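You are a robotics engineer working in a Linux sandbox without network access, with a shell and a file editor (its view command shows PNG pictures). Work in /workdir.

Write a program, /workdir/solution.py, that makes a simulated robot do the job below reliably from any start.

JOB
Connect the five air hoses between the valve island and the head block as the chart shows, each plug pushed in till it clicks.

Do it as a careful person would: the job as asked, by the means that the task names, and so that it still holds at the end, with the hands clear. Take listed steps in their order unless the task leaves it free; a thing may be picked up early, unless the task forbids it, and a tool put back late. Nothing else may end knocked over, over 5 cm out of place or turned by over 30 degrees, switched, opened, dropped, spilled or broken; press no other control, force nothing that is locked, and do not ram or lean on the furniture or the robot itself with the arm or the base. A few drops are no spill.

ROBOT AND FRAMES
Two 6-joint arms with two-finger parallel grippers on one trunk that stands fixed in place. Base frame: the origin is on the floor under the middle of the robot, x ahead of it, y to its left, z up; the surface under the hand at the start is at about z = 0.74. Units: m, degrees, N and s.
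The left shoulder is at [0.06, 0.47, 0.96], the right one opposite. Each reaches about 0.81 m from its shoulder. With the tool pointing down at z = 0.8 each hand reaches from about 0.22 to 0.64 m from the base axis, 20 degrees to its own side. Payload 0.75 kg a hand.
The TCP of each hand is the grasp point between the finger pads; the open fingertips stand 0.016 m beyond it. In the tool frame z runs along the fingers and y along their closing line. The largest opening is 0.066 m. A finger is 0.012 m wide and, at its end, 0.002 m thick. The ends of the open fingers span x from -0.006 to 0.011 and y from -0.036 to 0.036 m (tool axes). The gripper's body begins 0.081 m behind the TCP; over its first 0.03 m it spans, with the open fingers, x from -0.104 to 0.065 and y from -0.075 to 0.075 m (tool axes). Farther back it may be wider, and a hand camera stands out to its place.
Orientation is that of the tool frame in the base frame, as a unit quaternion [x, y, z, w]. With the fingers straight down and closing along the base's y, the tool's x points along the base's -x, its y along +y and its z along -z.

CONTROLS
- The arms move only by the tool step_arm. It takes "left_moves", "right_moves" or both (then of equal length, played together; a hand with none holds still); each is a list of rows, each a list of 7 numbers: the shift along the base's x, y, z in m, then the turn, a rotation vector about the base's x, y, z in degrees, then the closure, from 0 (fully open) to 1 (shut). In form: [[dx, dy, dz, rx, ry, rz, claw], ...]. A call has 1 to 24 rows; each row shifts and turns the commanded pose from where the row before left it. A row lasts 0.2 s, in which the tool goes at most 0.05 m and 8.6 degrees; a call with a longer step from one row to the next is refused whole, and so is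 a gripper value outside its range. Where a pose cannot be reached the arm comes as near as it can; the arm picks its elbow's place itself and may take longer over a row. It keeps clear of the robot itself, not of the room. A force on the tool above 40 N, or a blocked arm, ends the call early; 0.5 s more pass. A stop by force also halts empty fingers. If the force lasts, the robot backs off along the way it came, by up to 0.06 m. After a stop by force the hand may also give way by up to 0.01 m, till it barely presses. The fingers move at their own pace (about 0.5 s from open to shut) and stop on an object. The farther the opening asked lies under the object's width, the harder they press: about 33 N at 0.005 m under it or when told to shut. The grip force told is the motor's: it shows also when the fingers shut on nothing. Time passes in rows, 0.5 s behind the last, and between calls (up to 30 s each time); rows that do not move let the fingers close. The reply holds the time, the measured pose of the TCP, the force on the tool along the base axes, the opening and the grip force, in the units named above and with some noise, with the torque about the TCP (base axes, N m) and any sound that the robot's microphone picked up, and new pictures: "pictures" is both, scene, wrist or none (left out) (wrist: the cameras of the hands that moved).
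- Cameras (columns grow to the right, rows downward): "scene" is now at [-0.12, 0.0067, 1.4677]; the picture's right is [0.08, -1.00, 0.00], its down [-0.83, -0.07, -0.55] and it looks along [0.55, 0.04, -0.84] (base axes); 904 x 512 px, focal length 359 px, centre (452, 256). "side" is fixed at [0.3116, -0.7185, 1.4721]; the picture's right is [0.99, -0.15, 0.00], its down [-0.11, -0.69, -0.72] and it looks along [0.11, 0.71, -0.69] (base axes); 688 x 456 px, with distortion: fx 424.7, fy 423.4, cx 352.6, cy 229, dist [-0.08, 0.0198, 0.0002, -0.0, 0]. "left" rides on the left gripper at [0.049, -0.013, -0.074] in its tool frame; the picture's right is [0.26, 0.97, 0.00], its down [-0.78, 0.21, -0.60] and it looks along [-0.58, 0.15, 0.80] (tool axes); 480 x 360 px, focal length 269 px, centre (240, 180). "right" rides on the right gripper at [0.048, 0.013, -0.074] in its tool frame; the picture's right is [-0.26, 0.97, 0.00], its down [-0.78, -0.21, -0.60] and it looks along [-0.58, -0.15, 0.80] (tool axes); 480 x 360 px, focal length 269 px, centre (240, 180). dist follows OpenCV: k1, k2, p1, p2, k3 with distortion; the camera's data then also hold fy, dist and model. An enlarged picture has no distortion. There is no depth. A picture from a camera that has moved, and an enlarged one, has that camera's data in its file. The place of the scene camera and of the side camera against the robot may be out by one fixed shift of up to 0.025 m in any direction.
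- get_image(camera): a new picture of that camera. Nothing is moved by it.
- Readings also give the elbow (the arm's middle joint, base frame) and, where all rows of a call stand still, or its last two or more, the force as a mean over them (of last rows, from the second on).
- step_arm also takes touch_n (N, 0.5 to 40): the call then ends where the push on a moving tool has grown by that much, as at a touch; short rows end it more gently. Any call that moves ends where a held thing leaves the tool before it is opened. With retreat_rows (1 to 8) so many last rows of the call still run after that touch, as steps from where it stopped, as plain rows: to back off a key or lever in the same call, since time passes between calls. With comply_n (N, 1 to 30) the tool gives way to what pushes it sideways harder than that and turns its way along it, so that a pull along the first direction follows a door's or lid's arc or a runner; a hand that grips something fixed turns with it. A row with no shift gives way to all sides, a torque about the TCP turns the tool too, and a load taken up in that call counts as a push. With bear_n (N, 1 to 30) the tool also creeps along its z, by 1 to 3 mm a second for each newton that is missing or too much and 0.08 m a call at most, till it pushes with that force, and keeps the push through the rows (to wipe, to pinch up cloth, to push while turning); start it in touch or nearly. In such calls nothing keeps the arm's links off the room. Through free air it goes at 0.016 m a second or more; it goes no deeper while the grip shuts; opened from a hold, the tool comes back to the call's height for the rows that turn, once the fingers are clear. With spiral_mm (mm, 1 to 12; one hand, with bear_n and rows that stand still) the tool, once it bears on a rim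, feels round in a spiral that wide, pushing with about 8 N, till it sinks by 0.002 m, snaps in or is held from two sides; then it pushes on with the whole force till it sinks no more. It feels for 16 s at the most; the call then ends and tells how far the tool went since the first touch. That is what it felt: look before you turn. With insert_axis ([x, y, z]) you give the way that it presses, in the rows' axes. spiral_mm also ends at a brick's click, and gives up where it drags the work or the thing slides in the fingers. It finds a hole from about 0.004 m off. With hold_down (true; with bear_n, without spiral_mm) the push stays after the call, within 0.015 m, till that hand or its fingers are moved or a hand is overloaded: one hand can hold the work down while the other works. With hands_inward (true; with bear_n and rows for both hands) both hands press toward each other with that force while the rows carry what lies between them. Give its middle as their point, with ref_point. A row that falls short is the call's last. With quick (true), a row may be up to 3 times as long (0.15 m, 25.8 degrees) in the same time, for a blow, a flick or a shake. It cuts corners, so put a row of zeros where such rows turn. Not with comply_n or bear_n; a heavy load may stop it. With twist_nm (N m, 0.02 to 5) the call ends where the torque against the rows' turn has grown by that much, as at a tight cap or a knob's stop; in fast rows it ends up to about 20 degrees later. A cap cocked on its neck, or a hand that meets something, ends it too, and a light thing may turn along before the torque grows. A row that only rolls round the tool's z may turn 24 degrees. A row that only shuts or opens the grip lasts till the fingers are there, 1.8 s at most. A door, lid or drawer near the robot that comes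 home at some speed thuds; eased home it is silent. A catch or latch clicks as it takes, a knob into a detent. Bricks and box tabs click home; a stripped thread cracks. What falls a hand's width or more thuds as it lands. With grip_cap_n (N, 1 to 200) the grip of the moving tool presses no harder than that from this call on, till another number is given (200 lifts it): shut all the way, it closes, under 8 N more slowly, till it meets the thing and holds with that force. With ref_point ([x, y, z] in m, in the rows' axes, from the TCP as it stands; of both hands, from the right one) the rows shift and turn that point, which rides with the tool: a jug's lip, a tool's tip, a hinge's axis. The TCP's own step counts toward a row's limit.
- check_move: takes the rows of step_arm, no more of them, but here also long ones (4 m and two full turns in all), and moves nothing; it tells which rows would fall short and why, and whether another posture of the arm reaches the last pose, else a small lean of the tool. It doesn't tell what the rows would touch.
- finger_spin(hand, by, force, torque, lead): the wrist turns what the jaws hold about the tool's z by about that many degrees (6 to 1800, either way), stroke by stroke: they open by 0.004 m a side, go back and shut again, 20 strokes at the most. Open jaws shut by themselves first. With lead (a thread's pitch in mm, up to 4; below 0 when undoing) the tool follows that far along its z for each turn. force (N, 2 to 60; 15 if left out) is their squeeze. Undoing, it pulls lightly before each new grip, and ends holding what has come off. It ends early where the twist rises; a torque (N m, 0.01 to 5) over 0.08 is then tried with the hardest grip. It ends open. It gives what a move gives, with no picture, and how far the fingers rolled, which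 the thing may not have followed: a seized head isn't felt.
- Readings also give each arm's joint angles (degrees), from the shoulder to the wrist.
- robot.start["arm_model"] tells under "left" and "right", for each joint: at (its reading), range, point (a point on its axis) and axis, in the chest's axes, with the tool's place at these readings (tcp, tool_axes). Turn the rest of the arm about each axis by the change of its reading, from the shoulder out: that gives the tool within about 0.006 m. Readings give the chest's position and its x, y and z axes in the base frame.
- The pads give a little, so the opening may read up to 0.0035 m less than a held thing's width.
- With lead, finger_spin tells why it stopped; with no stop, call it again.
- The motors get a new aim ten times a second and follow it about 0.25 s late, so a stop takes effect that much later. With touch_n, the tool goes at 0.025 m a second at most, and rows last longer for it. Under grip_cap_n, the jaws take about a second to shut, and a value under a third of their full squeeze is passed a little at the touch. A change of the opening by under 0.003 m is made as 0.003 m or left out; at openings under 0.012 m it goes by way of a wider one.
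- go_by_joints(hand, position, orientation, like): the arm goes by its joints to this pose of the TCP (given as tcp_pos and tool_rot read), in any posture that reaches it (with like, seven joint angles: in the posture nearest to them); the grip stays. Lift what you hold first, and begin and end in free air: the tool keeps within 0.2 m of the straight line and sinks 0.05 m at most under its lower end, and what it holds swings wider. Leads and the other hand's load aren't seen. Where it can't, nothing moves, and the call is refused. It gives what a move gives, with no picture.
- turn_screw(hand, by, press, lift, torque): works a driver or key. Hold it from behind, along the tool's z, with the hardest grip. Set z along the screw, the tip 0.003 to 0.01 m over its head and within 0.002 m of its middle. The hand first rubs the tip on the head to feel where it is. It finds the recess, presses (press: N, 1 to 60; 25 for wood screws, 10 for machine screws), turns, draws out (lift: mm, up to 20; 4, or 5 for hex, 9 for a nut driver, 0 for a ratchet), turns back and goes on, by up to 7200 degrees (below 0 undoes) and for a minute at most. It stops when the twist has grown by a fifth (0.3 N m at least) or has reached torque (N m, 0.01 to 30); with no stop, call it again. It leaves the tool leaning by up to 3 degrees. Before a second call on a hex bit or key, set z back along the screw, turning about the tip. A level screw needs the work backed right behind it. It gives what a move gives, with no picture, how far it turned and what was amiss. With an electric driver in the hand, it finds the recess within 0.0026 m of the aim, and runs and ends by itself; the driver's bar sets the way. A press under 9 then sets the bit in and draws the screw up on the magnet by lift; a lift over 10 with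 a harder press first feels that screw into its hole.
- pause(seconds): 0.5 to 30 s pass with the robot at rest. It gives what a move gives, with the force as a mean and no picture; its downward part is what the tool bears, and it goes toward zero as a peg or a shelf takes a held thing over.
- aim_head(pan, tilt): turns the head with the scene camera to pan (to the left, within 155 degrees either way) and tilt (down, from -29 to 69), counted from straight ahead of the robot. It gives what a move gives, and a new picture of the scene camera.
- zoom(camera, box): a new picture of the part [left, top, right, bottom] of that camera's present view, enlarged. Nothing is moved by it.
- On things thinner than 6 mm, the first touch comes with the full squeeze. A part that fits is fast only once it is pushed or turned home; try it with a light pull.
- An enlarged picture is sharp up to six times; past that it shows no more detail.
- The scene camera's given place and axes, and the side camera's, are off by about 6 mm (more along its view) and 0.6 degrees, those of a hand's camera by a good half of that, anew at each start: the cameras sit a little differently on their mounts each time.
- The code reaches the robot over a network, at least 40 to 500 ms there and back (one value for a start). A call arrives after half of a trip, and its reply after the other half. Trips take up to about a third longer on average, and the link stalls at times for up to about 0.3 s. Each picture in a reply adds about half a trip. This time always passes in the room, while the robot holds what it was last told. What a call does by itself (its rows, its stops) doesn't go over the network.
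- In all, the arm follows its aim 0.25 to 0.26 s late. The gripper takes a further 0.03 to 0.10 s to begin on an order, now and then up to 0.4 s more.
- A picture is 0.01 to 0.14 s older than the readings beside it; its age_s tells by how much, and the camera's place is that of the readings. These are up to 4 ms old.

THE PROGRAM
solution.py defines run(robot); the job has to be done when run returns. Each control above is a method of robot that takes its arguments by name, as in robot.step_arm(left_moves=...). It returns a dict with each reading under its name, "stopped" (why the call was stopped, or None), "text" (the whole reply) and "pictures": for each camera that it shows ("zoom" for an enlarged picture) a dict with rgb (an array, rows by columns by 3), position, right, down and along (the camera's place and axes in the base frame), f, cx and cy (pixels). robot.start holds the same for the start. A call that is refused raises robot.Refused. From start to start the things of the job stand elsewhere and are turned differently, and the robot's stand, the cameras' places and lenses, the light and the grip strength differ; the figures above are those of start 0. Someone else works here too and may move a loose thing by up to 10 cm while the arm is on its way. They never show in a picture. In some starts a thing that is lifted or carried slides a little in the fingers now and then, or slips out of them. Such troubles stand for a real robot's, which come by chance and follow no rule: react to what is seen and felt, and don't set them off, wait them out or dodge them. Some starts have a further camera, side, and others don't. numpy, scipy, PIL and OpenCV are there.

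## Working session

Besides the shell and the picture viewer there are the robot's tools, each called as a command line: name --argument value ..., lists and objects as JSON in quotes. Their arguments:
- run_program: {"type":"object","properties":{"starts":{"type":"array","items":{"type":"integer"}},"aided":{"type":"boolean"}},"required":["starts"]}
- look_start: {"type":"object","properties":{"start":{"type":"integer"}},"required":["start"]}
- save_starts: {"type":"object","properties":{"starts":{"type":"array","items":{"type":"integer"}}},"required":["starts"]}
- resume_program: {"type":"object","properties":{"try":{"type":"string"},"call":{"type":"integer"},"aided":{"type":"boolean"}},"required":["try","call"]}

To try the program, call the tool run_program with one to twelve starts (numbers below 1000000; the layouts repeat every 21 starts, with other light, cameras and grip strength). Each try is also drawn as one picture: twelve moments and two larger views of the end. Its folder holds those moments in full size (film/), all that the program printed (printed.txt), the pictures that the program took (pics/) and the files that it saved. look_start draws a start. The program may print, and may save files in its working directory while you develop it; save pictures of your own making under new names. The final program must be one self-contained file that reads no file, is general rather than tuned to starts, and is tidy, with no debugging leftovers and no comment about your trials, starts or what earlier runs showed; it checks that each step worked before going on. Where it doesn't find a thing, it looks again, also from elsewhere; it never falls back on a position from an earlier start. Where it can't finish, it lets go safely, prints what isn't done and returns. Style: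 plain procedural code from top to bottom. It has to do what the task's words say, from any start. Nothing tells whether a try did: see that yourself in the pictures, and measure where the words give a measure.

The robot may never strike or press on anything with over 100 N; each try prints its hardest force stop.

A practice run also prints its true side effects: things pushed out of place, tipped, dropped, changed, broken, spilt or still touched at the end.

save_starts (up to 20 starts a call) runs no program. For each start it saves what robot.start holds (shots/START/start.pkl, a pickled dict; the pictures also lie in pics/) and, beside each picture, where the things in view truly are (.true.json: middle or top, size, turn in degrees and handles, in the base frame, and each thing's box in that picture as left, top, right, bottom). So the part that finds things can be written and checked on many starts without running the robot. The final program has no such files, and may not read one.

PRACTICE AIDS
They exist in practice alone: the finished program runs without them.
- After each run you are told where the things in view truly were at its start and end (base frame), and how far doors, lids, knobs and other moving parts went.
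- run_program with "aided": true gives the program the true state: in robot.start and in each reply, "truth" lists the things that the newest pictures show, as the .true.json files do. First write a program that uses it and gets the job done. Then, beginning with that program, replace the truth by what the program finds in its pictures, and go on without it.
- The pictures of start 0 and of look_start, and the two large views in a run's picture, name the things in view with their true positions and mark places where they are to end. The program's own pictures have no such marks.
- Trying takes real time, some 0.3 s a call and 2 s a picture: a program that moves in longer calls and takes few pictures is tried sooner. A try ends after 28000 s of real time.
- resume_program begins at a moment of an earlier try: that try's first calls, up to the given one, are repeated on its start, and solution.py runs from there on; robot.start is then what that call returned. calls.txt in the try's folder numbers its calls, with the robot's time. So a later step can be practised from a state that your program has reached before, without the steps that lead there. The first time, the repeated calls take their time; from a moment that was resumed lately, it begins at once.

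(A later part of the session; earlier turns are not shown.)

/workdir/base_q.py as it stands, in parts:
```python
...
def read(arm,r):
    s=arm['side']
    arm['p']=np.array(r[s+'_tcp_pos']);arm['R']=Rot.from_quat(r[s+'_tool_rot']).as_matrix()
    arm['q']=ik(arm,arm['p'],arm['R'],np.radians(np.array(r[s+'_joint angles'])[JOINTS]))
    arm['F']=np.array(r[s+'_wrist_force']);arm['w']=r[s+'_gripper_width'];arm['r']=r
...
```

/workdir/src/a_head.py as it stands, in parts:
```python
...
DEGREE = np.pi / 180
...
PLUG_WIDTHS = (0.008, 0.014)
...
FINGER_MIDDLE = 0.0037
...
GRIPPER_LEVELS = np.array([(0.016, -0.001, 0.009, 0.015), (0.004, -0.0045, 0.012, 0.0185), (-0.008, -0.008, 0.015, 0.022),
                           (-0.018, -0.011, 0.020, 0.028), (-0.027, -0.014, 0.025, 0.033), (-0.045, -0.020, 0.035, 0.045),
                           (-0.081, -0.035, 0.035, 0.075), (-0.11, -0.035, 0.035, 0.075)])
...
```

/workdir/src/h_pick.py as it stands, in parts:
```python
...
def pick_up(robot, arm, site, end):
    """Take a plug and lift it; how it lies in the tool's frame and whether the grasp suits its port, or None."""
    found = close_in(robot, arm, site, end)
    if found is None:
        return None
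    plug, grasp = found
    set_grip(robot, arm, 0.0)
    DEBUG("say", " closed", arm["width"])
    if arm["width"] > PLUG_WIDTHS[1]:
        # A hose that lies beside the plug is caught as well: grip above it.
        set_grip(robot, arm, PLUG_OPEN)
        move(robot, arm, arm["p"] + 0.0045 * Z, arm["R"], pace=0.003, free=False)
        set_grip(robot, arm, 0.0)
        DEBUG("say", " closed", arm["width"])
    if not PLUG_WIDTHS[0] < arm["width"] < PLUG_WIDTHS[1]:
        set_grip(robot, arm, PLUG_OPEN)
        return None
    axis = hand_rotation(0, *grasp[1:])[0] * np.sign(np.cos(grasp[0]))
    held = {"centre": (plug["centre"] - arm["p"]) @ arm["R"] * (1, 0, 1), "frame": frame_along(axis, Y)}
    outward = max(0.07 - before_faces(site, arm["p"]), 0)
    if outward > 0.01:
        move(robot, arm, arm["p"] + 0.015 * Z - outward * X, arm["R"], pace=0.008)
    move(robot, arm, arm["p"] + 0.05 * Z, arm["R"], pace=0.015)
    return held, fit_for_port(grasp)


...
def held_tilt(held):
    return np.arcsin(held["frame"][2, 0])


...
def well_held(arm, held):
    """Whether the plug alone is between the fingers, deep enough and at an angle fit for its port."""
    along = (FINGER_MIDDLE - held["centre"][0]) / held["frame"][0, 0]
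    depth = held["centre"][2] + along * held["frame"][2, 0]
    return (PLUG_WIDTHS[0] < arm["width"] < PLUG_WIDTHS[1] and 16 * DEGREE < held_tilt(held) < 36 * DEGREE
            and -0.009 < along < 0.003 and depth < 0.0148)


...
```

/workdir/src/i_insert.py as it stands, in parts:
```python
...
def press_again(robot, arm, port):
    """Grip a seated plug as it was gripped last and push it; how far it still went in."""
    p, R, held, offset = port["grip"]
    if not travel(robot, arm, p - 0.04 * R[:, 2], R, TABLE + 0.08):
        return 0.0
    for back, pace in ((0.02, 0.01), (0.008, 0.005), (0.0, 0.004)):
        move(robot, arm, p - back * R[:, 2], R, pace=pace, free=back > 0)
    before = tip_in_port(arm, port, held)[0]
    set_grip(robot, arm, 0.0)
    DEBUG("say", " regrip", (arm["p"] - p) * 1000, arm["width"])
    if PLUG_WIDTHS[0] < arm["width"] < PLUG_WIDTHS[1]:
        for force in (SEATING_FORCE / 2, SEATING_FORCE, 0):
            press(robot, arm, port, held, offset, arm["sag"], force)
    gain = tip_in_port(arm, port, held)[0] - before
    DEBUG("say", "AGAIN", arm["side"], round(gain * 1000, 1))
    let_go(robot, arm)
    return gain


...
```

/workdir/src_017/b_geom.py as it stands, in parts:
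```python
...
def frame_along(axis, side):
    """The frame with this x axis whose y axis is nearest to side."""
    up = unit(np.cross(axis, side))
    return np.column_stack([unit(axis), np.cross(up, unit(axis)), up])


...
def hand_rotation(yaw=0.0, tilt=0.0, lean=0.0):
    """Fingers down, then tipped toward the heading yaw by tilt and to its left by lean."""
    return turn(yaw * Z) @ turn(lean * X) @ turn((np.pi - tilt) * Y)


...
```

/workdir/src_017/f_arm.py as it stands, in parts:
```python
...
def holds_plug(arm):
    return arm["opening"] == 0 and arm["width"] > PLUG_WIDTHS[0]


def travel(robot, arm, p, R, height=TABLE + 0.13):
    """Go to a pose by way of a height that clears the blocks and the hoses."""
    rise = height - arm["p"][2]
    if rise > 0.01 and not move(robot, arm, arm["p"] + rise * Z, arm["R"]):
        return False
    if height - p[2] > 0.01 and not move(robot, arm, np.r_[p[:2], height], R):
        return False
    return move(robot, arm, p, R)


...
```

View /workdir/view/a.png

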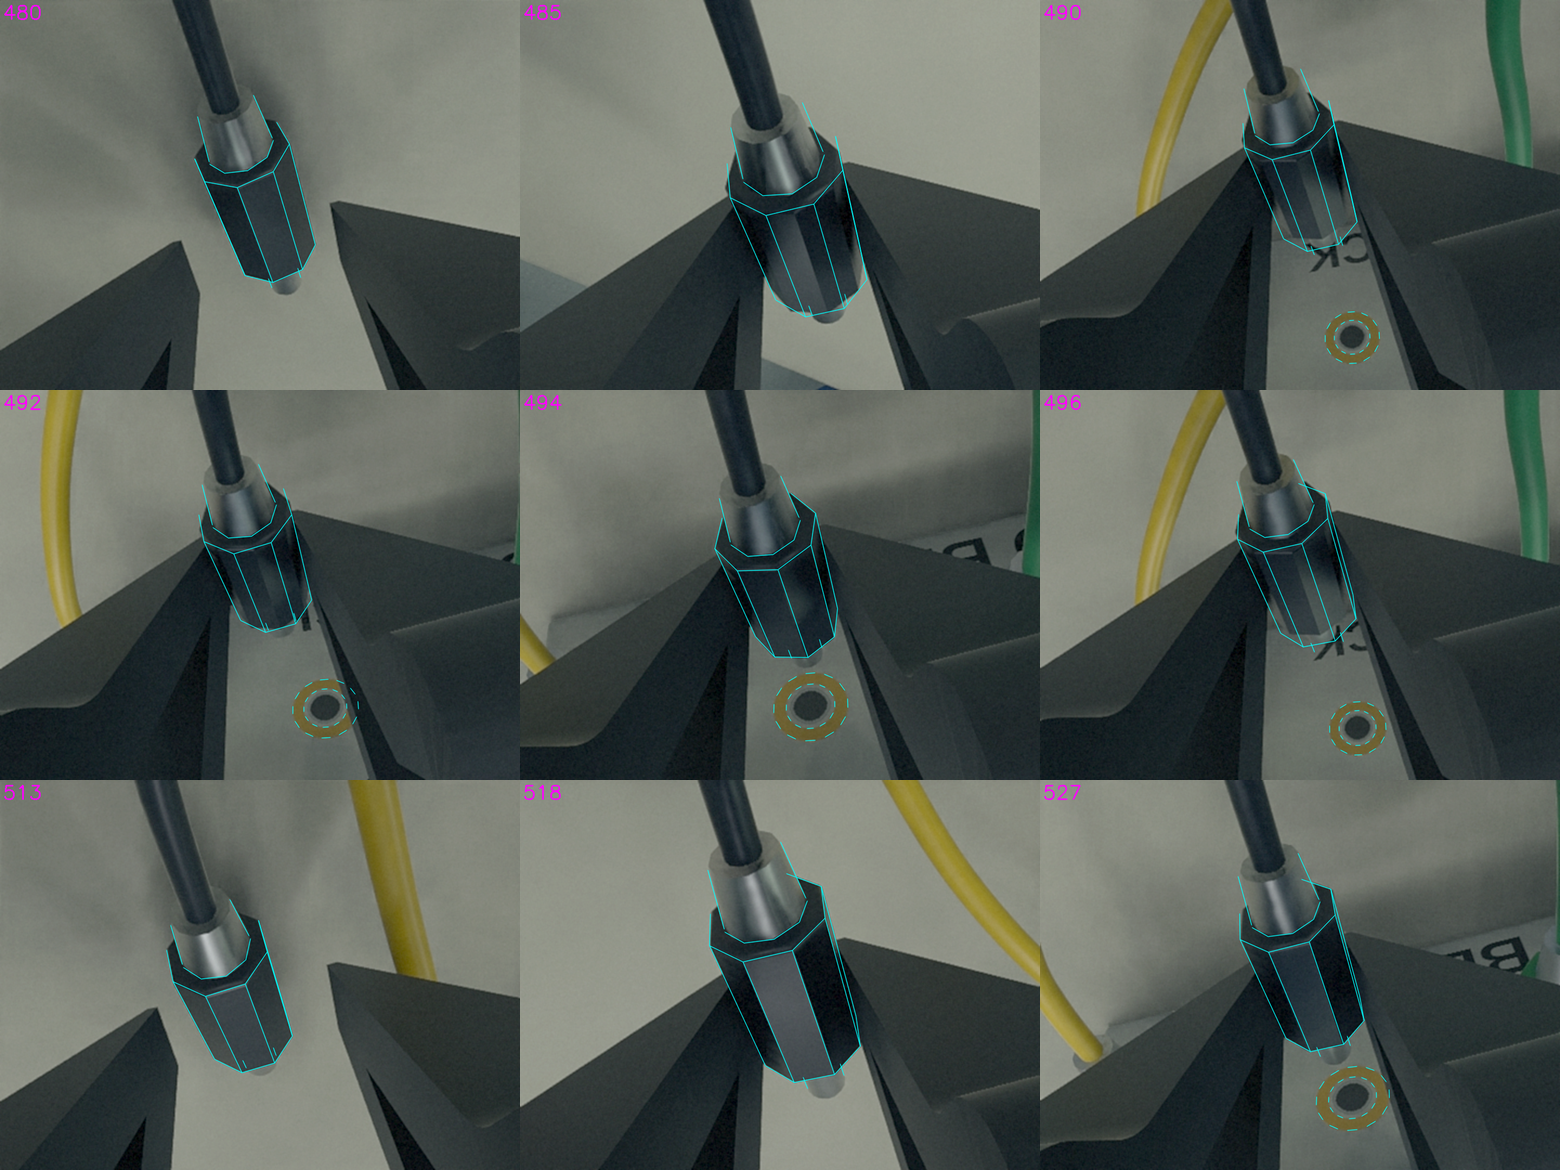

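```bash
cd /workdir; export OMP_NUM_THREADS=1; cat > t23.py <<'E'
from dv import *
import re
R=[]
for f in sorted(glob.glob('runs/01[3-9]*/trace.txt')+glob.glob('runs/02*/trace.txt')):
    h=None;P=[]
    for l in open(f):
        w=l.split()
        if len(w)<3: continue
        if w[2]=='held':
            m=[float(x) for x in re.findall(r'-?\d+\.?\d*',l.split('held')[1])];h=m;P=[]
        if w[2]=='press' and h:
            m=[float(x) for x in re.findall(r'-?\d+\.?\d*',l.split('press')[1])]
            P.append((m[0],m[1],'snap' in l))
            if m[0]==0:
                t=np.radians(h[4]);cx,cz=h[1],h[3]
                lv=GRIPPER_LEVELS[:6]*1000
                a=(cx-lv[:,1])*np.cos(t)-(cz-lv[:,0])*np.sin(t)
                R.append((a.max(),a.argmax(),f[5:16],int(w[0]),cx,cz,h[4],h[6],any(p[2] for p in P),max(p[0] for p in P),max(p[1] for p in P)))
                P=[];h=None
R.sort(reverse=True)
for r in R[:25]: print('%.1f'%r[0],*r[1:])
print(len(R),np.percentile([r[0] for r in R],[5,25,50,75,95]))
print('misses');
for r in R:
    if not r[8]: print('%.1f'%r[0],*r[1:])
E
python3 t23.py
```

```text
10.3 5 013_start48 346 3.775 11.551 13.184 0.0126 False 28.0 11.237
10.2 5 013_start48 392 3.736 11.649 13.132 0.0126 False 28.0 10.516
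10.1 5 013_start48 369 3.777 11.617 13.349 0.0126 False 28.0 11.367
8.5 0 015_start66 544 5.897 9.757 17.653 0.0128 False 28.0 11.557
8.2 0 015_start61 216 5.119 9.47 23.871 0.0127 True 19.0 12.939
8.1 0 015_start63 197 5.647 10.823 22.661 0.0129 True 19.0 13.022
7.8 0 015_start72 343 5.16 10.421 22.495 0.0127 True 16.0 12.75
7.6 5 013_start42 579 2.826 11.576 14.843 0.0125 True 16.0 12.736
7.3 0 015_start66 467 4.476 10.302 24.118 0.0128 True 19.0 12.147
7.1 0 015_start72 263 4.513 10.848 22.73 0.0127 True 16.0 12.272
7.0 0 015_start68 455 4.531 10.818 21.577 0.0126 True 16.0 12.323
7.0 0 014_start56 196 4.525 10.935 22.465 0.013 True 16.0 12.526
7.0 0 013_start42 204 4.586 11.084 22.417 0.0125 True 19.0 12.184
7.0 0 013_start46 154 4.54 11.19 23.656 0.0127 True 19.0 12.718
7.0 0 014_start52 382 4.336 10.726 23.088 0.0126 True 19.0 12.866
6.9 0 015_start72 446 4.114 10.378 22.765 0.0127 True 19.0 13.193
6.9 0 015_start72 223 4.508 11.47 23.573 0.0127 True 13.0 12.982
6.8 0 014_start52 341 4.408 11.131 21.773 0.0129 True 16.0 13.061
6.7 0 014_start56 306 4.151 10.989 23.95 0.0126 True 16.0 13.236
6.7 0 013_start46 316 4.125 10.711 21.852 0.0127 True 16.0 12.621
6.7 0 014_start54 558 4.016 10.514 22.286 0.0126 True 13.0 12.409
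6.7 0 015_start69 197 3.761 10.104 23.227 0.0126 True 19.0 13.587
6.7 0 013_start48 265 4.115 10.665 20.696 0.0126 True 19.0 12.522
6.7 0 015_start68 209 4.079 10.928 22.97 0.0126 True 19.0 12.619
6.7 0 015_start68 188 4.079 10.928 22.97 0.0126 False 7.0 0.125
285 [3.391 4.676 5.388 5.932 6.96 ]
misses
10.3 5 013_start48 346 3.775 11.551 13.184 0.0126 False 28.0 11.237
10.2 5 013_start48 392 3.736 11.649 13.132 0.0126 False 28.0 10.516
10.1 5 013_start48 369 3.777 11.617 13.349 0.0126 False 28.0 11.367
8.5 0 015_start66 544 5.897 9.757 17.653 0.0128 False 28.0 11.557
6.7 0 015_start68 188 4.079 10.928 22.97 0.0126 False 7.0 0.125
6.4 0 013_start47 85 4.264 12.381 29.324 0.0127 False 7.0 0.707
6.0 0 013_start43 139 4.227 13.133 30.084 0.0129 False 7.0 0.972
5.8 0 013_start43 499 4.202 13.281 32.56 0.0129 False 7.0 0.726
5.7 0 014_start54 477 2.567 10.09 24.176 0.0126 False 7.0 1.261
```

```bash
cd /workdir; export OMP_NUM_THREADS=1; python3 - <<'E'
def sub(f,a,b):
    s=open(f).read(); assert s.count(a)==1,(f,a,s.count(a)); open(f,'w').write(s.replace(a,b))
sub('src/h_pick.py','''    """Whether the plug alone is between the fingers, deep enough and at an angle fit for its port."""
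    along = (FINGER_MIDDLE - held["centre"][0]) / held["frame"][0, 0]
    depth = held["centre"][2] + along * held["frame"][2, 0]
    return (PLUG_WIDTHS[0] < arm["width"] < PLUG_WIDTHS[1] and 16 * DEGREE < held_tilt(held) < 36 * DEGREE
            and -0.009 < along < 0.003 and depth < 0.0148)
''','''    """Whether the plug alone is between the fingers, deep enough, and so that it goes home before they meet the block."""
    axis = held["frame"][:, 0]
    along = (FINGER_MIDDLE - held["centre"][0]) / axis[0]
    depth = held["centre"][2] + along * axis[2]
    foremost = (GRIPPER_LEVELS[:, :2] @ axis[[2, 0]]).max() - held["centre"] @ axis
    return grips_plug_alone(arm) and held_tilt(held) < 36 * DEGREE and along > -0.009 and depth < 0.0148 and foremost < 0.0083
''')
sub('src/h_pick.py','''    if not PLUG_WIDTHS[0] < arm["width"] < PLUG_WIDTHS[1]:
''','''    if not grips_plug_alone(arm):
''')
sub('src/i_insert.py','''    if PLUG_WIDTHS[0] < arm["width"] < PLUG_WIDTHS[1]:
''','''    if grips_plug_alone(arm):
''')
sub('src/f_arm.py','''def travel(''','''def grips_plug_alone(arm):
    return holds_plug(arm) and arm["width"] < PLUG_WIDTHS[1]


def travel(''')
sub('src/a_head.py','(-0.045, -0.020, 0.035, 0.045)','(-0.045, -0.021, 0.035, 0.045)')
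E
python3 - <<'E'
from dv import *
arm={'opening':0,'width':.0128}
for cx,cz,t in ((5.9,9.76,17.65),(5.1,9.47,23.9),(3,11,22),(3,11,18),(3,11,17),(2.8,11.6,14.8),(-4,11,22),(3,15,22)):
    h={'centre':np.array([cx,0,cz])/1000,'frame':frame_along(hand_rotation(0,t*DEGREE,0)[0],Y)}
    a=h['frame'][:,0]
    print(cx,cz,t,a,well_held(arm,h),1000*((GRIPPER_LEVELS[:, :2] @ a[[2, 0]]) - h["centre"] @ a))
E
python3 build.py dev MAX_T=1900
```

```text
5.9 9.76 17.65 [-0.953  0.     0.303] False [ 8.467  8.164  7.861  7.688  7.818  9.03  11.456  2.663]
5.1 9.47 23.9 [-0.914  0.     0.405] True [  8.223   6.561   4.899   3.59    2.687   1.794   0.008 -11.741]
3 11 22 [-0.927  0.     0.375] True [  5.582   4.332   3.081   2.117   1.527   1.274   0.769 -10.094]
3 11 18 [-0.951  0.     0.309] True [ 5.349  4.97   4.59   4.353  4.425  5.52   7.711 -1.251]
3 11 17 [-0.956  0.     0.292] False [5.287 5.126 4.964 4.909 5.147 6.578 9.441 0.963]
2.8 11.6 14.8 [-0.967  0.     0.255] False [ 4.798  5.116  5.435  5.781  6.382  8.552 12.892  5.484]
-4 11 22 [-0.927  0.     0.375] True [ -0.909  -2.159  -3.409  -4.373  -4.963  -5.216  -5.721 -16.585]
3 15 22 [-0.927  0.     0.375] True [  4.083   2.833   1.583   0.619   0.029  -0.224  -0.729 -11.593]
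```

run_program --starts '[73,74,75,76,77,78,79,80,81,82,84,85]' --aided true

```text
start 73: the program ran to its end; ended at 1904 s after 943 calls; force stops 18, the hardest at 51 N; side effects: none; picture: runs/018_start73/film.png
truly, at the start (base frame, m): red hose middle [0.381, -0.08, 0.746]; red plug middle [0.347, 0.173, 0.747], turned 178.0 degrees; red plug middle [0.438, -0.331, 0.747], turned 10.0 degrees; blue hose middle [0.489, 0.015, 0.743]; blue plug middle [0.482, 0.272, 0.747], turned 2.0 degrees; blue plug middle [0.498, -0.242, 0.747], turned 2.0 degrees; yellow hose middle [0.224, 0.064, 0.743]; yellow plug middle [0.228, 0.321, 0.747], turned -1.0 degrees; yellow plug middle [0.22, -0.192, 0.747], turned -1.0 degrees; green hose middle [0.415, -0.036, 0.743]; green plug middle [0.473, 0.21, 0.747], turned -8.0 degrees; green plug middle [0.356, -0.282, 0.747], turned -4.0 degrees; black hose middle [0.387, 0.03, 0.744]; black plug middle [0.426, 0.282, 0.747], turned 1.0 degrees; black plug middle [0.324, -0.219, 0.747], turned -10.0 degrees; splitter cube middle [0.505, -0.34, 0.752], turned -90.0 degrees
truly, at the end (base frame, m): red hose middle [0.335, 0.034, 0.751]; red plug middle [0.316, 0.247, 0.747], turned -27.0 degrees; red plug middle [0.52, -0.06, 0.78], turned 90.0 degrees; blue hose middle [0.39, 0.108, 0.755]; blue plug middle [0.389, 0.345, 0.748], turned -24.0 degrees; blue plug middle [0.52, -0.018, 0.78], turned -89.0 degrees; yellow hose middle [0.347, -0.048, 0.751]; yellow plug middle [0.323, 0.181, 0.747], turned -19.0 degrees; yellow plug middle [0.52, -0.186, 0.78], turned 90.0 degrees; green hose middle [0.395, 0.053, 0.753]; green plug middle [0.421, 0.291, 0.747], turned -22.0 degrees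; green plug middle [0.52, -0.102, 0.78], turned -90.0 degrees; black hose middle [0.398, 0.023, 0.751]; black plug middle [0.443, 0.252, 0.747], turned -29.0 degrees; black plug middle [0.52, -0.144, 0.78], turned 90.0 degrees; cube seat middle [0.505, -0.415, 0.753], turned -90.0 degrees
quit
ends 5 t 1904.2 real 3740 cpu 610

start 74: the program ran to its end; ended at 1419 s after 639 calls; force stops 0; side effects: none; picture: runs/018_start74/film.png
truly, at the start (base frame, m): red hose middle [0.33, -0.104, 0.744]; red plug middle [0.361, 0.149, 0.747], turned -23.0 degrees; red plug middle [0.321, -0.361, 0.747], turned -2.0 degrees; blue hose middle [0.486, -0.055, 0.743]; blue plug middle [0.491, 0.202, 0.747], turned -1.0 degrees; blue plug middle [0.484, -0.312, 0.747], turned -1.0 degrees; yellow hose middle [0.249, -0.137, 0.743]; yellow plug middle [0.22, 0.118, 0.747], turned 6.0 degrees; yellow plug middle [0.277, -0.392, 0.747], turned 6.0 degrees; green hose middle [0.392, -0.104, 0.743]; green plug middle [0.406, 0.153, 0.747], turned -3.0 degrees; green plug middle [0.377, -0.361, 0.747], turned -3.0 degrees; black hose middle [0.343, 0.003, 0.743]; black plug middle [0.325, 0.26, 0.747], turned 1.0 degrees; black plug middle [0.357, -0.253, 0.747], turned 3.0 degrees
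truly, at the end (base frame, m): red hose middle [0.405, 0.03, 0.76]; red plug middle [0.52, 0.176, 0.78], turned -90.0 degrees; red plug middle [0.52, -0.11, 0.78], turned 90.0 degrees; blue hose middle [0.401, 0.02, 0.759]; blue plug middle [0.52, 0.134, 0.78], turned -90.0 degrees; blue plug middle [0.52, -0.068, 0.78], turned -90.0 degrees; yellow hose middle [0.413, -0.071, 0.761]; yellow plug middle [0.52, 0.092, 0.78], turned -90.0 degrees; yellow plug middle [0.52, -0.236, 0.78], turned 90.0 degrees; green hose middle [0.4, -0.068, 0.758]; green plug middle [0.52, 0.05, 0.78], turned -89.0 degrees; green plug middle [0.52, -0.152, 0.78], turned -90.0 degrees; black hose middle [0.394, -0.085, 0.761]; black plug middle [0.52, 0.008, 0.78], turned -89.0 degrees; black plug middle [0.52, -0.194, 0.78], turned -91.0 degrees; cube seat middle [0.505, -0.465, 0.753], turned -90.0 degrees
All five hoses are connected.
ends 10 t 1418.5 real 2753 cpu 311

start 75: the program ran to its end; ended at 1211 s after 676 calls; force stops 1, the hardest at 40 N; side effects: none; picture: runs/018_start75/film.png
truly, at the start (base frame, m): red hose middle [0.374, -0.126, 0.744]; red plug middle [0.303, 0.119, 0.747], turned 26.0 degrees; red plug middle [0.41, -0.38, 0.747], turned 7.0 degrees; blue hose middle [0.502, 0.02, 0.743]; blue plug middle [0.518, 0.277, 0.747], turned -3.0 degrees; blue plug middle [0.489, -0.236, 0.747], turned -3.0 degrees; yellow hose middle [0.243, -0.1, 0.743]; yellow plug middle [0.265, 0.156, 0.747], turned -5.0 degrees; yellow plug middle [0.221, -0.356, 0.747], turned -5.0 degrees; green hose middle [0.474, -0.041, 0.743]; green plug middle [0.47, 0.216, 0.747], turned 1.0 degrees; green plug middle [0.477, -0.298, 0.747],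 turned 1.0 degrees; black hose middle [0.338, -0.024, 0.743]; black plug middle [0.357, 0.233, 0.747], turned -4.0 degrees; black plug middle [0.314, -0.28, 0.747], turned -5.0 degrees; splitter cube middle [0.505, -0.39, 0.752], turned -90.0 degrees
truly, at the end (base frame, m): red hose middle [0.407, 0.015, 0.762]; red plug middle [0.52, 0.176, 0.78], turned -89.0 degrees; red plug middle [0.52, -0.11, 0.78], turned 91.0 degrees; blue hose middle [0.406, 0.015, 0.757]; blue plug middle [0.52, 0.134, 0.78], turned -90.0 degrees; blue plug middle [0.52, -0.068, 0.78], turned 90.0 degrees; yellow hose middle [0.415, -0.067, 0.761]; yellow plug middle [0.52, 0.092, 0.78], turned -89.0 degrees; yellow plug middle [0.52, -0.236, 0.78], turned 89.0 degrees; green hose middle [0.397, -0.029, 0.763]; green plug middle [0.52, 0.05, 0.78], turned -90.0 degrees; green plug middle [0.52, -0.152, 0.78], turned -90.0 degrees; black hose middle [0.407, -0.054, 0.761]; black plug middle [0.52, 0.008, 0.78], turned -89.0 degrees; black plug middle [0.52, -0.194, 0.78], turned 91.0 degrees; cube seat middle [0.505, -0.465, 0.753], turned -90.0 degrees
All five hoses are connected.
ends 10 t 1211.3 real 2793 cpu 331

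start 76: the program ran to its end; ended at 1080 s after 610 calls; force stops 0; side effects: none; picture: runs/018_start76/film.png
truly, at the start (base frame, m): red hose middle [0.342, -0.003, 0.743]; red plug middle [0.337, 0.254, 0.747], turned 1.0 degrees; red plug middle [0.343, -0.26, 0.747], turned 1.0 degrees; blue hose middle [0.501, -0.016, 0.743]; blue plug middle [0.531, 0.239, 0.747], turned -6.0 degrees; blue plug middle [0.474, -0.272, 0.747], turned -6.0 degrees; yellow hose middle [0.221, 0.023, 0.743]; yellow plug middle [0.221, 0.28, 0.747], turned 0.0 degrees; yellow plug middle [0.222, -0.234, 0.747], turned 0.0 degrees; green hose middle [0.445, -0.126, 0.743]; green plug middle [0.45, 0.131, 0.747], turned -1.0 degrees; green plug middle [0.439, -0.383, 0.747], turned -1.0 degrees; black hose middle [0.422, -0.022, 0.743]; black plug middle [0.43, 0.235, 0.747], turned -2.0 degrees; black plug middle [0.41, -0.279, 0.747], turned -2.0 degrees; splitter cube middle [0.505, -0.39, 0.752], turned -90.0 degrees
truly, at the end (base frame, m): red hose middle [0.404, 0.029, 0.765]; red plug middle [0.52, 0.176, 0.78], turned -92.0 degrees; red plug middle [0.52, -0.109, 0.78], turned 88.0 degrees; blue hose middle [0.401, 0.0, 0.76]; blue plug middle [0.52, 0.134, 0.78], turned -89.0 degrees; blue plug middle [0.52, -0.068, 0.78], turned 90.0 degrees; yellow hose middle [0.414, -0.064, 0.767]; yellow plug middle [0.52, 0.092, 0.78], turned -92.0 degrees; yellow plug middle [0.52, -0.236, 0.78], turned 89.0 degrees; green hose middle [0.396, -0.064, 0.761]; green plug middle [0.52, 0.05, 0.78], turned -90.0 degrees; green plug middle [0.52, -0.152, 0.78], turned 90.0 degrees; black hose middle [0.411, -0.055, 0.761]; black plug middle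 [0.52, 0.008, 0.78], turned -90.0 degrees; black plug middle [0.52, -0.194, 0.78], turned -90.0 degrees; cube seat middle [0.505, -0.465, 0.753], turned -90.0 degrees
All five hoses are connected.
ends 10 t 1079.9 real 2530 cpu 307

start 77: the program ran to its end; ended at 1332 s after 691 calls; force stops 0; side effects: none; picture: runs/018_start77/film.png
truly, at the start (base frame, m): red hose middle [0.354, -0.094, 0.746]; red plug middle [0.331, 0.161, 0.747], turned 0.0 degrees; red plug middle [0.402, -0.346, 0.747], turned -167.0 degrees; blue hose middle [0.484, 0.003, 0.743]; blue plug middle [0.495, 0.259, 0.747], turned -2.0 degrees; blue plug middle [0.476, -0.254, 0.747], turned -2.0 degrees; yellow hose middle [0.215, 0.012, 0.743]; yellow plug middle [0.215, 0.269, 0.747], turned 0.0 degrees; yellow plug middle [0.214, -0.245, 0.747], turned 0.0 degrees; green hose middle [0.429, -0.109, 0.743]; green plug middle [0.465, 0.145, 0.747], turned -9.0 degrees; green plug middle [0.363, -0.356, 0.747], turned -22.0 degrees; black hose middle [0.354, -0.022, 0.743]; black plug middle [0.353, 0.235, 0.747], turned 2.0 degrees; black plug middle [0.362, -0.279, 0.747], turned 2.0 degrees
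truly, at the end (base frame, m): red hose middle [0.41, 0.011, 0.763]; red plug middle [0.52, 0.176, 0.78], turned 90.0 degrees; red plug middle [0.52, -0.11, 0.78], turned -90.0 degrees; blue hose middle [0.412, -0.003, 0.761]; blue plug middle [0.52, 0.134, 0.78], turned -90.0 degrees; blue plug middle [0.52, -0.068, 0.78], turned 90.0 degrees; yellow hose middle [0.412, -0.07, 0.762]; yellow plug middle [0.52, 0.092, 0.78], turned -90.0 degrees; yellow plug middle [0.52, -0.236, 0.78], turned -89.0 degrees; green hose middle [0.402, -0.031, 0.758]; green plug middle [0.52, 0.05, 0.78], turned -90.0 degrees; green plug middle [0.52, -0.152, 0.78], turned 90.0 degrees; black hose middle [0.402, -0.066, 0.761]; black plug middle [0.52, 0.008, 0.78], turned -91.0 degrees; black plug middle [0.52, -0.194, 0.78], turned -89.0 degrees; cube seat middle [0.505, -0.465, 0.753], turned -90.0 degrees
All five hoses are connected.
ends 10 t 1331.2 real 2842 cpu 340

start 78: the program ran to its end; ended at 1035 s after 580 calls; force stops 0; side effects: none; picture: runs/018_start78/film.png
truly, at the start (base frame, m): red hose middle [0.346, 0.003, 0.743]; red plug middle [0.341, 0.26, 0.747], turned 1.0 degrees; red plug middle [0.347, -0.254, 0.747], turned 1.0 degrees; blue hose middle [0.473, 0.009, 0.743]; blue plug middle [0.502, 0.265, 0.747], turned -6.0 degrees; blue plug middle [0.448, -0.246, 0.747], turned -6.0 degrees; yellow hose middle [0.283, -0.089, 0.743]; yellow plug middle [0.236, 0.163, 0.747], turned 11.0 degrees; yellow plug middle [0.334, -0.341, 0.747], turned 10.0 degrees; green hose middle [0.424, -0.067, 0.743]; green plug middle [0.462, 0.187, 0.747], turned -9.0 degrees; green plug middle [0.385, -0.321, 0.747], turned -9.0 degrees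; black hose middle [0.281, 0.055, 0.744]; black plug middle [0.248, 0.309, 0.747], turned 6.0 degrees; black plug middle [0.29, -0.201, 0.747], turned -9.0 degrees
truly, at the end (base frame, m): red hose middle [0.406, 0.077, 0.76]; red plug middle [0.52, 0.226, 0.78], turned -90.0 degrees; red plug middle [0.52, -0.06, 0.78], turned 89.0 degrees; blue hose middle [0.42, 0.035, 0.759]; blue plug middle [0.52, 0.184, 0.78], turned -89.0 degrees; blue plug middle [0.52, -0.018, 0.78], turned 86.0 degrees; yellow hose middle [0.414, -0.015, 0.76]; yellow plug middle [0.52, 0.142, 0.78], turned -89.0 degrees; yellow plug middle [0.52, -0.186, 0.78], turned 89.0 degrees; green hose middle [0.399, -0.002, 0.756]; green plug middle [0.52, 0.1, 0.78], turned -88.0 degrees; green plug middle [0.52, -0.102, 0.78], turned 92.0 degrees; black hose middle [0.399, -0.018, 0.761]; black plug middle [0.52, 0.058, 0.78], turned -90.0 degrees; black plug middle [0.52, -0.144, 0.78], turned 88.0 degrees; cube seat middle [0.505, -0.415, 0.753], turned -90.0 degrees
All five hoses are connected.
ends 10 t 1035.3 real 2486 cpu 288

start 79: the program ran to its end; ended at 1096 s after 626 calls; force stops 0; side effects: none; picture: runs/018_start79/film.png
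truly, at the start (base frame, m): red hose middle [0.338, 0.031, 0.743]; red plug middle [0.329, 0.288, 0.747], turned 2.0 degrees; red plug middle [0.344, -0.226, 0.747], turned 2.0 degrees; blue hose middle [0.481, 0.044, 0.743]; blue plug middle [0.508, 0.3, 0.747], turned -6.0 degrees; blue plug middle [0.456, -0.212, 0.747], turned -6.0 degrees; yellow hose middle [0.242, 0.061, 0.743]; yellow plug middle [0.241, 0.318, 0.747], turned 0.0 degrees; yellow plug middle [0.242, -0.196, 0.747], turned 0.0 degrees; green hose middle [0.401, -0.013, 0.743]; green plug middle [0.407, 0.244, 0.747], turned -1.0 degrees; green plug middle [0.395, -0.27, 0.747], turned -1.0 degrees; black hose middle [0.32, -0.06, 0.743]; black plug middle [0.311, 0.197, 0.747], turned 2.0 degrees; black plug middle [0.325, -0.317, 0.747], turned 2.0 degrees; splitter cube middle [0.505, -0.34, 0.752], turned -90.0 degrees
truly, at the end (base frame, m): red hose middle [0.406, 0.07, 0.764]; red plug middle [0.52, 0.226, 0.78], turned -89.0 degrees; red plug middle [0.52, -0.06, 0.78], turned 89.0 degrees; blue hose middle [0.402, 0.066, 0.761]; blue plug middle [0.52, 0.184, 0.78], turned -90.0 degrees; blue plug middle [0.52, -0.018, 0.78], turned 88.0 degrees; yellow hose middle [0.414, -0.021, 0.76]; yellow plug middle [0.52, 0.142, 0.78], turned -89.0 degrees; yellow plug middle [0.52, -0.186, 0.78], turned 91.0 degrees; green hose middle [0.396, 0.003, 0.758]; green plug middle [0.52, 0.1, 0.78], turned -90.0 degrees; green plug middle [0.52, -0.102, 0.78], turned 89.0 degrees; black hose middle [0.405, -0.007, 0.765]; black plug middle [0.52, 0.058, 0.78], turned -91.0 degrees; black plug middle [0.52, -0.144, 0.78], turned 89.0 degrees; cube seat middle [0.505, -0.415, 0.753], turned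 -90.0 degrees
All five hoses are connected.
ends 10 t 1095.8 real 2483 cpu 301

start 80: the program ran to its end; ended at 1474 s after 734 calls; force stops 0; side effects: none; picture: runs/018_start80/film.png
truly, at the start (base frame, m): red hose middle [0.276, 0.086, 0.744]; red plug middle [0.301, 0.34, 0.747], turned -4.0 degrees; red plug middle [0.197, -0.154, 0.747], turned -32.0 degrees; blue hose middle [0.437, 0.038, 0.743]; blue plug middle [0.451, 0.294, 0.747], turned -3.0 degrees; blue plug middle [0.427, -0.219, 0.747], turned -3.0 degrees; yellow hose middle [0.249, -0.042, 0.743]; yellow plug middle [0.221, 0.214, 0.747], turned 6.0 degrees; yellow plug middle [0.276, -0.297, 0.747], turned 5.0 degrees; green hose middle [0.493, 0.061, 0.743]; green plug middle [0.503, 0.318, 0.747], turned -2.0 degrees; green plug middle [0.483, -0.196, 0.747], turned -2.0 degrees; black hose middle [0.357, 0.081, 0.743]; black plug middle [0.351, 0.338, 0.747], turned 1.0 degrees; black plug middle [0.359, -0.176, 0.747], turned 1.0 degrees
truly, at the end (base frame, m): red hose middle [0.411, 0.076, 0.764]; red plug middle [0.52, 0.226, 0.78], turned -89.0 degrees; red plug middle [0.52, -0.06, 0.78], turned 90.0 degrees; blue hose middle [0.399, 0.058, 0.759]; blue plug middle [0.52, 0.184, 0.78], turned -90.0 degrees; blue plug middle [0.52, -0.018, 0.78], turned 90.0 degrees; yellow hose middle [0.415, -0.01, 0.768]; yellow plug middle [0.52, 0.142, 0.78], turned -90.0 degrees; yellow plug middle [0.52, -0.186, 0.78], turned -89.0 degrees; green hose middle [0.397, 0.014, 0.76]; green plug middle [0.52, 0.1, 0.78], turned -90.0 degrees; green plug middle [0.52, -0.102, 0.78], turned 90.0 degrees; black hose middle [0.401, -0.016, 0.76]; black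 plug middle [0.52, 0.058, 0.78], turned -90.0 degrees; black plug middle [0.52, -0.144, 0.78], turned -90.0 degrees; cube seat middle [0.505, -0.415, 0.753], turned -90.0 degrees
All five hoses are connected.
ends 10 t 1473.8 real 3114 cpu 360

start 81: the program ran to its end; ended at 1312 s after 628 calls; force stops 1, the hardest at 45 N; side effects: none; picture: runs/018_start81/film.png
truly, at the start (base frame, m): red hose middle [0.341, -0.014, 0.743]; red plug middle [0.338, 0.243, 0.747], turned 0.0 degrees; red plug middle [0.34, -0.271, 0.747], turned 0.0 degrees; blue hose middle [0.477, -0.077, 0.743]; blue plug middle [0.435, 0.177, 0.747], turned 10.0 degrees; blue plug middle [0.522, -0.33, 0.747], turned 10.0 degrees; yellow hose middle [0.244, -0.125, 0.743]; yellow plug middle [0.23, 0.132, 0.747], turned 3.0 degrees; yellow plug middle [0.257, -0.382, 0.747], turned 3.0 degrees; green hose middle [0.404, -0.039, 0.743]; green plug middle [0.375, 0.216, 0.747], turned 6.0 degrees; green plug middle [0.432, -0.295, 0.747], turned 6.0 degrees; black hose middle [0.277, -0.033, 0.743]; black plug middle [0.278, 0.224, 0.747], turned -1.0 degrees; black plug middle [0.271, -0.29, 0.747], turned -1.0 degrees
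truly, at the end (base frame, m): red hose middle [0.405, 0.03, 0.762]; red plug middle [0.52, 0.176, 0.78], turned -90.0 degrees; red plug middle [0.52, -0.11, 0.78], turned 90.0 degrees; blue hose middle [0.406, 0.0, 0.757]; blue plug middle [0.52, 0.134, 0.78], turned -90.0 degrees; blue plug middle [0.52, -0.068, 0.78], turned 90.0 degrees; yellow hose middle [0.414, -0.07, 0.761]; yellow plug middle [0.52, 0.092, 0.78], turned -89.0 degrees; yellow plug middle [0.52, -0.236, 0.78], turned 91.0 degrees; green hose middle [0.409, -0.031, 0.758]; green plug middle [0.52, 0.05, 0.78], turned -90.0 degrees; green plug middle [0.52, -0.152, 0.78], turned -89.0 degrees; black hose middle [0.402, -0.065, 0.757]; black plug middle [0.52, 0.008, 0.78], turned -89.0 degrees; black plug middle [0.52, -0.194, 0.78], turned 90.0 degrees; cube seat middle [0.505, -0.465, 0.753], turned -90.0 degrees
All five hoses are connected.
ends 10 t 1310.9 real 2833 cpu 305

start 82: the program ran to its end; ended at 1154 s after 607 calls; force stops 1, the hardest at 40 N; side effects: none; picture: runs/018_start82/film.png
truly, at the start (base frame, m): red hose middle [0.331, -0.097, 0.743]; red plug middle [0.318, 0.16, 0.747], turned 2.0 degrees; red plug middle [0.34, -0.354, 0.747], turned 2.0 degrees; blue hose middle [0.455, 0.029, 0.743]; blue plug middle [0.49, 0.283, 0.747], turned -7.0 degrees; blue plug middle [0.423, -0.226, 0.747], turned -7.0 degrees; yellow hose middle [0.221, 0.006, 0.743]; yellow plug middle [0.227, 0.263, 0.747], turned -1.0 degrees; yellow plug middle [0.216, -0.251, 0.747], turned -1.0 degrees; green hose middle [0.394, -0.024, 0.743]; green plug middle [0.412, 0.233, 0.747], turned -4.0 degrees; green plug middle [0.375, -0.28, 0.747],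 turned -4.0 degrees; black hose middle [0.293, -0.009, 0.743]; black plug middle [0.281, 0.248, 0.747], turned 2.0 degrees; black plug middle [0.301, -0.266, 0.747], turned 2.0 degrees; splitter cube middle [0.505, -0.39, 0.752], turned -90.0 degrees
truly, at the end (base frame, m): red hose middle [0.409, 0.017, 0.761]; red plug middle [0.52, 0.176, 0.78], turned -90.0 degrees; red plug middle [0.52, -0.11, 0.78], turned 90.0 degrees; blue hose middle [0.406, 0.013, 0.761]; blue plug middle [0.52, 0.134, 0.78], turned -90.0 degrees; blue plug middle [0.52, -0.068, 0.78], turned 91.0 degrees; yellow hose middle [0.413, -0.063, 0.763]; yellow plug middle [0.52, 0.092, 0.78], turned -90.0 degrees; yellow plug middle [0.52, -0.236, 0.78], turned -90.0 degrees; green hose middle [0.398, -0.043, 0.756]; green plug middle [0.52, 0.05, 0.78], turned -90.0 degrees; green plug middle [0.52, -0.152, 0.78], turned -92.0 degrees; black hose middle [0.404, -0.06, 0.762]; black plug middle [0.52, 0.008, 0.78], turned -90.0 degrees; black plug middle [0.52, -0.194, 0.78], turned -90.0 degrees; cube seat middle [0.505, -0.465, 0.753], turned -90.0 degrees
All five hoses are connected.
ends 10 t 1154.0 real 2669 cpu 289

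start 84: the program ran to its end; ended at 1243 s after 624 calls; force stops 0; side effects: none; picture: runs/018_start84/film.png
truly, at the start (base frame, m): red hose middle [0.395, -0.145, 0.743]; red plug middle [0.379, 0.11, 0.747], turned -4.0 degrees; red plug middle [0.428, -0.4, 0.747], turned 9.0 degrees; blue hose middle [0.485, 0.017, 0.743]; blue plug middle [0.542, 0.267, 0.747], turned -13.0 degrees; blue plug middle [0.43, -0.234, 0.747], turned -18.0 degrees; yellow hose middle [0.243, 0.028, 0.743]; yellow plug middle [0.246, 0.285, 0.747], turned -1.0 degrees; yellow plug middle [0.239, -0.229, 0.747], turned -1.0 degrees; green hose middle [0.431, -0.064, 0.743]; green plug middle [0.384, 0.189, 0.747], turned 8.0 degrees; green plug middle [0.488, -0.314, 0.747], turned 13.0 degrees; black hose middle [0.334, 0.021, 0.743]; black plug middle [0.373, 0.275, 0.747], turned -16.0 degrees; black plug middle [0.298, -0.233, 0.747], turned -9.0 degrees; splitter cube middle [0.505, -0.39, 0.752], turned -90.0 degrees
truly, at the end (base frame, m): red hose middle [0.407, 0.026, 0.76]; red plug middle [0.52, 0.176, 0.78], turned -90.0 degrees; red plug middle [0.52, -0.11, 0.78], turned 90.0 degrees; blue hose middle [0.395, 0.04, 0.759]; blue plug middle [0.52, 0.134, 0.78], turned -90.0 degrees; blue plug middle [0.52, -0.068, 0.78], turned 90.0 degrees; yellow hose middle [0.413, -0.073, 0.762]; yellow plug middle [0.52, 0.092, 0.78], turned -88.0 degrees; yellow plug middle [0.52, -0.236, 0.78], turned 90.0 degrees; green hose middle [0.397, -0.056, 0.757]; green plug middle [0.52, 0.05, 0.78], turned -89.0 degrees; green plug middle [0.52, -0.152, 0.78], turned 90.0 degrees; black hose middle [0.393, -0.087, 0.762]; black plug middle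 [0.52, 0.008, 0.78], turned -90.0 degrees; black plug middle [0.52, -0.194, 0.78], turned -90.0 degrees; cube seat middle [0.505, -0.465, 0.753], turned -90.0 degrees
All five hoses are connected.
ends 10 t 1242.4 real 2644 cpu 303

start 85: the program ran to its end; ended at 1351 s after 617 calls; force stops 0; side effects: none; picture: runs/018_start85/film.png
truly, at the start (base frame, m): red hose middle [0.35, -0.008, 0.743]; red plug middle [0.356, 0.249, 0.747], turned -2.0 degrees; red plug middle [0.339, -0.265, 0.747], turned -2.0 degrees; blue hose middle [0.458, 0.119, 0.743]; blue plug middle [0.428, 0.374, 0.747], turned 7.0 degrees; blue plug middle [0.492, -0.136, 0.747], turned 7.0 degrees; yellow hose middle [0.245, 0.133, 0.743]; yellow plug middle [0.269, 0.388, 0.747], turned -5.0 degrees; yellow plug middle [0.221, -0.123, 0.747], turned -5.0 degrees; green hose middle [0.389, 0.055, 0.743]; green plug middle [0.397, 0.312, 0.747], turned -2.0 degrees; green plug middle [0.38, -0.202, 0.747], turned -2.0 degrees; black hose middle [0.281, 0.042, 0.743]; black plug middle [0.293, 0.299, 0.747], turned -3.0 degrees; black plug middle [0.265, -0.215, 0.747], turned -3.0 degrees; splitter cube middle [0.505, -0.29, 0.752], turned -90.0 degrees
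truly, at the end (base frame, m): red hose middle [0.405, 0.132, 0.76]; red plug middle [0.52, 0.276, 0.78], turned -91.0 degrees; red plug middle [0.52, -0.01, 0.78], turned 97.0 degrees; blue hose middle [0.394, 0.127, 0.76]; blue plug middle [0.52, 0.234, 0.78], turned -90.0 degrees; blue plug middle [0.52, 0.032, 0.78], turned -58.0 degrees; yellow hose middle [0.414, 0.032, 0.763]; yellow plug middle [0.52, 0.192, 0.78], turned -90.0 degrees; yellow plug middle [0.52, -0.136, 0.78], turned 90.0 degrees; green hose middle [0.397, 0.057, 0.759]; green plug middle [0.52, 0.15, 0.78], turned -89.0 degrees; green plug middle [0.52, -0.052, 0.78], turned -90.0 degrees; black hose middle [0.397, 0.02, 0.757]; black plug middle [0.52, 0.108, 0.78], turned -89.0 degrees; black plug middle [0.52, -0.094, 0.78], turned 90.0 degrees; cube seat middle [0.505, -0.365, 0.753], turned -90.0 degrees
All five hoses are connected.
ends 10 t 1350.3 real 2847 cpu 295
```

```bash
cd /workdir; export OMP_NUM_THREADS=1; python3 tr.py 018_start73; head -22 runs/018_start73/trace.txt | cut -c1-200
```

```text
== 018_start73
42 t66 e10 g(greL 0.47,0.21 y78 0/22/-6)... w12.8 h(3,21 t20) LAY
70 t134 e10 g(bluR 0.50,-0.21 y-72 10/22/12)... w12.6 h(2,16 t23) LAY
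95 t196 e10 g(yelL 0.23,0.32 y90 20/22/12).. g(yelL 0.23,0.33 y83 0/0/24)... <STOP stopped in row 3 (left hand):> w13.4 LAY
124 t267 e10 g(yelR 0.22,-0.20 y-96 0/0/-24)... w13.4 LAY
144 t305 e10 g(redL 0.35,0.17 y90 0/22/0)... w12.8 h(6,20 t20) LAY
165 t358 e10 g(bluL 0.41,0.26 y84 0/22/0)... <STOP stopped in row 5 (left hand):> w0.0
180 t402 e10 g(blaL 0.44,0.28 y84 0/22/0)... <STOP stopped in row 1 (left hand):> w12.8 h(3,22 t22) LAY
201 t456 e10 g(blaL 0.44,0.31 y72 0/22/0)... <STOP stopped in row 1 (left hand):> w12.6 h(5,22 t22) LAY
222 t508 e10 g(greL 0.38,0.25 y90 0/22/0)... w12.8 h(3,21 t20) LAY
243 t562 ok bluR
286 t647 e9 g(bluL 0.39,0.24 y102 0/22/0)... w12.8 h(5,21 t23) LAY
307 t701 e9 g(bluL 0.39,0.24 y66 0/22/0)... w12.8 h(3,21 t22) LAY
328 t749 e9 g(yelL 0.27,0.30 y72 0/22/6)... <STOP stopped in row 5 (left hand):> w12.8 h(3,23 t22) LAY
349 t787 ok blaR
391 t857 e8 g(blaL 0.43,0.25 y72 0/22/0)... <STOP stopped in row 1 (left hand):> w12.8 h(3,22 t25) LAY
412 t894 ok redR
454 t963 e7 g(redL 0.32,0.23 y48 0/22/0)... w12.8 h(2,22 t22) LAY
475 t1004 e7 g(redL 0.31,0.19 y60 0/22/0)... <STOP stopped in row 1 (left hand):> w15.7 w12.6 h(2,23 t20) LAY
499 t1049 e7 g(blaL 0.43,0.26 y78 0/22/0)... w12.6 h(4,21 t20) LAY
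520 t1090 e7 g(bluL 0.37,0.28 y90 0/22/0)... w12.8 h(4,22 t23) LAY
541 t1134 e7 g(redL 0.31,0.22 y60 0/22/0)... <STOP stopped in row 1 (left hand):> w19.0 w12.6 h(5,25 t22) LAY
565 t1179 ok greR
608 t1252 e6 g(blaL 0.43,0.26 y72 0/22/0)... <STOP stopped in row 1 (left hand):> w12.6 h(3,22 t23) LAY
629 t1294 e6 g(greL 0.34,0.26 y96 0/22/0)... <STOP stopped in row 1 (left hand):> w17.8 w12.6 h(4,21 t21) LAY
653 t1338 e6 g(greL 0.42,0.30 y66 0/22/0)... <STOP stopped in row 1 (left hand):> w12.6 h(2,23 t23) LAY
674 t1377 e6 g(greL 0.42,0.30 y60 0/22/0)... <STOP stopped in row 1 (left hand):> w15.8 w12.6 h(5,23 t22) LAY
698 t1421 e6 g(bluL 0.38,0.34 y84 0/22/0)... w12.8 h(3,20 t23) LAY
719 t1464 e6 g(yelL 0.29,0.30 y66 0/22/6)... <STOP stopped in row 5 (left hand):> w12.8 h(2,23 t21) LAY
740 t1505 ok yelR
782 t1576 e5 g(redL 0.31,0.23 y66 0/22/0)... <STOP stopped in row 1 (left hand):> w19.0 w12.6 h(6,28 t22) LAY
806 t1622 e5 g(yelL 0.25,0.18 y102 0/22/6)... w12.6 h(4,20 t18) LAY
827 t1666 e5 g(yelL 0.31,0.16 y66 0/22/0)... w12.8 h(4,21 t21) LAY
848 t1707 e5 g(greL 0.45,0.30 y60 0/22/0)... <STOP stopped in row 1 (left hand):> w21.9 w12.6 h(11,24 t22) LAY
872 t1752 e5 g(blaL 0.46,0.26 y60 0/22/0)... <STOP stopped in row 1 (left hand):> w17.9 w12.6 h(8,23 t21) LAY
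896 t1800 e5 g(blaL 0.45,0.24 y60 0/22/0)... <STOP stopped in row 1 (left hand):> w17.8 w12.6 h(6,22 t23) LAY
920 t1846 e5 g(blaL 0.45,0.24 y60 0/22/0)... <STOP stopped in row 1 (left hand):> w12.6 h(5,21 t23) LAY
941 t1890 e5 g(bluL 0.39,0.34 y78 0/22/0)
   2    1.3 mount left [ 2.478  3.715 -6.8  ] 1.3430505594005808
   5    5.4 mount right [-0.505 -4.004 -2.085] 2.4198491647839546
  10   13.5 {'red': {'valve': 0, 'head': 1}, 'blue': {'valve': 1, 'head': 0}, 'yellow': {'valve': 2, 'head': 4}, 'green': {'valve': 3, 'head': 2}, 'black': {'valve': 4, 'head': 3}}
  12   17.0 face left 0.24 0.49 [0.541 0.126 0.777] [-0.423  1.44   3.492]
  14   19.7  ring 0.42 1.0 [-1.541  0.696 -2.145] [-0.431  1.29   3.775]
  16   21.5  ring 0.37 0.99 [-0.519 -0.488  0.01 ] [-0.415  1.727  3.616]
  18   23.3  ring 0.44 1.0 [0.296 0.691 0.314] [-0.411  1.646  3.186]
  20   25.1  ring 0.45 1.0 [-0.399  0.323  0.141] [-0.409  1.817  3.332]
  22   27.0  ring 0.44 1.0 [-0.505 -0.97   0.459] [-0.41   1.852  3.471]
  26   36.2 face right 0.19 0.52 [ 0.53  -0.117  0.773] [-1.655 -1.614  5.39 ]
  28   38.7  ring 0.45 1.0 [2.181 0.684 0.402] [-1.724 -3.086  5.402]
  30   40.8  ring 0.46 1.0 [-1.949  0.418  1.313] [-1.675 -2.232  5.73 ]
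  32   42.6  ring 0.46 1.0 [-0.126 -0.665  0.165] [-1.67  -2.131  5.728]
  34   44.4  ring 0.45 1.0 [0.028 0.088 0.607] [-1.666 -2.137  5.918]
  36   46.2  ring 0.45 1.0 [-0.533 -0.116 -0.181] [-1.658 -2.022  6.045]
  42   66.5 ends red/v 0.344,0.168 s1.00 c15.1 | red/h 0.440,-0.351 s0.98 c7.0 | blue/v 0.485,0.268 s1.00 c11.1 | blue/h 0.502,-0.260 s1.00 c5.5 | yellow/v 0.227,0.321 s0.97 c-0.1 | yellow/h 0.218,-0.
  43   68.3 grasp left green [0.475 0.206 0.747] 78 [ 0. 22. -6.] 0.0008761956545591011
  46   73.9  lying 1.29 [0.485 0.216 0.735] [  1.002   4.199 -11.45 ] [ 7.562 -3.437 -0.142]
  46   73.9  cover 0.0
  48   78.7  lying 1.23 [0.48  0.213 0.741] [-0.862 -9.548  5.097] [ 0.843 -2.761 -0.031]
  48   78.7  cover 0.0
  50   82.4  lying 1.3 [0.479 0.212 0.739] [-1.123 -0.836 -1.547] [ 1.339 -2.669 -0.038]
```

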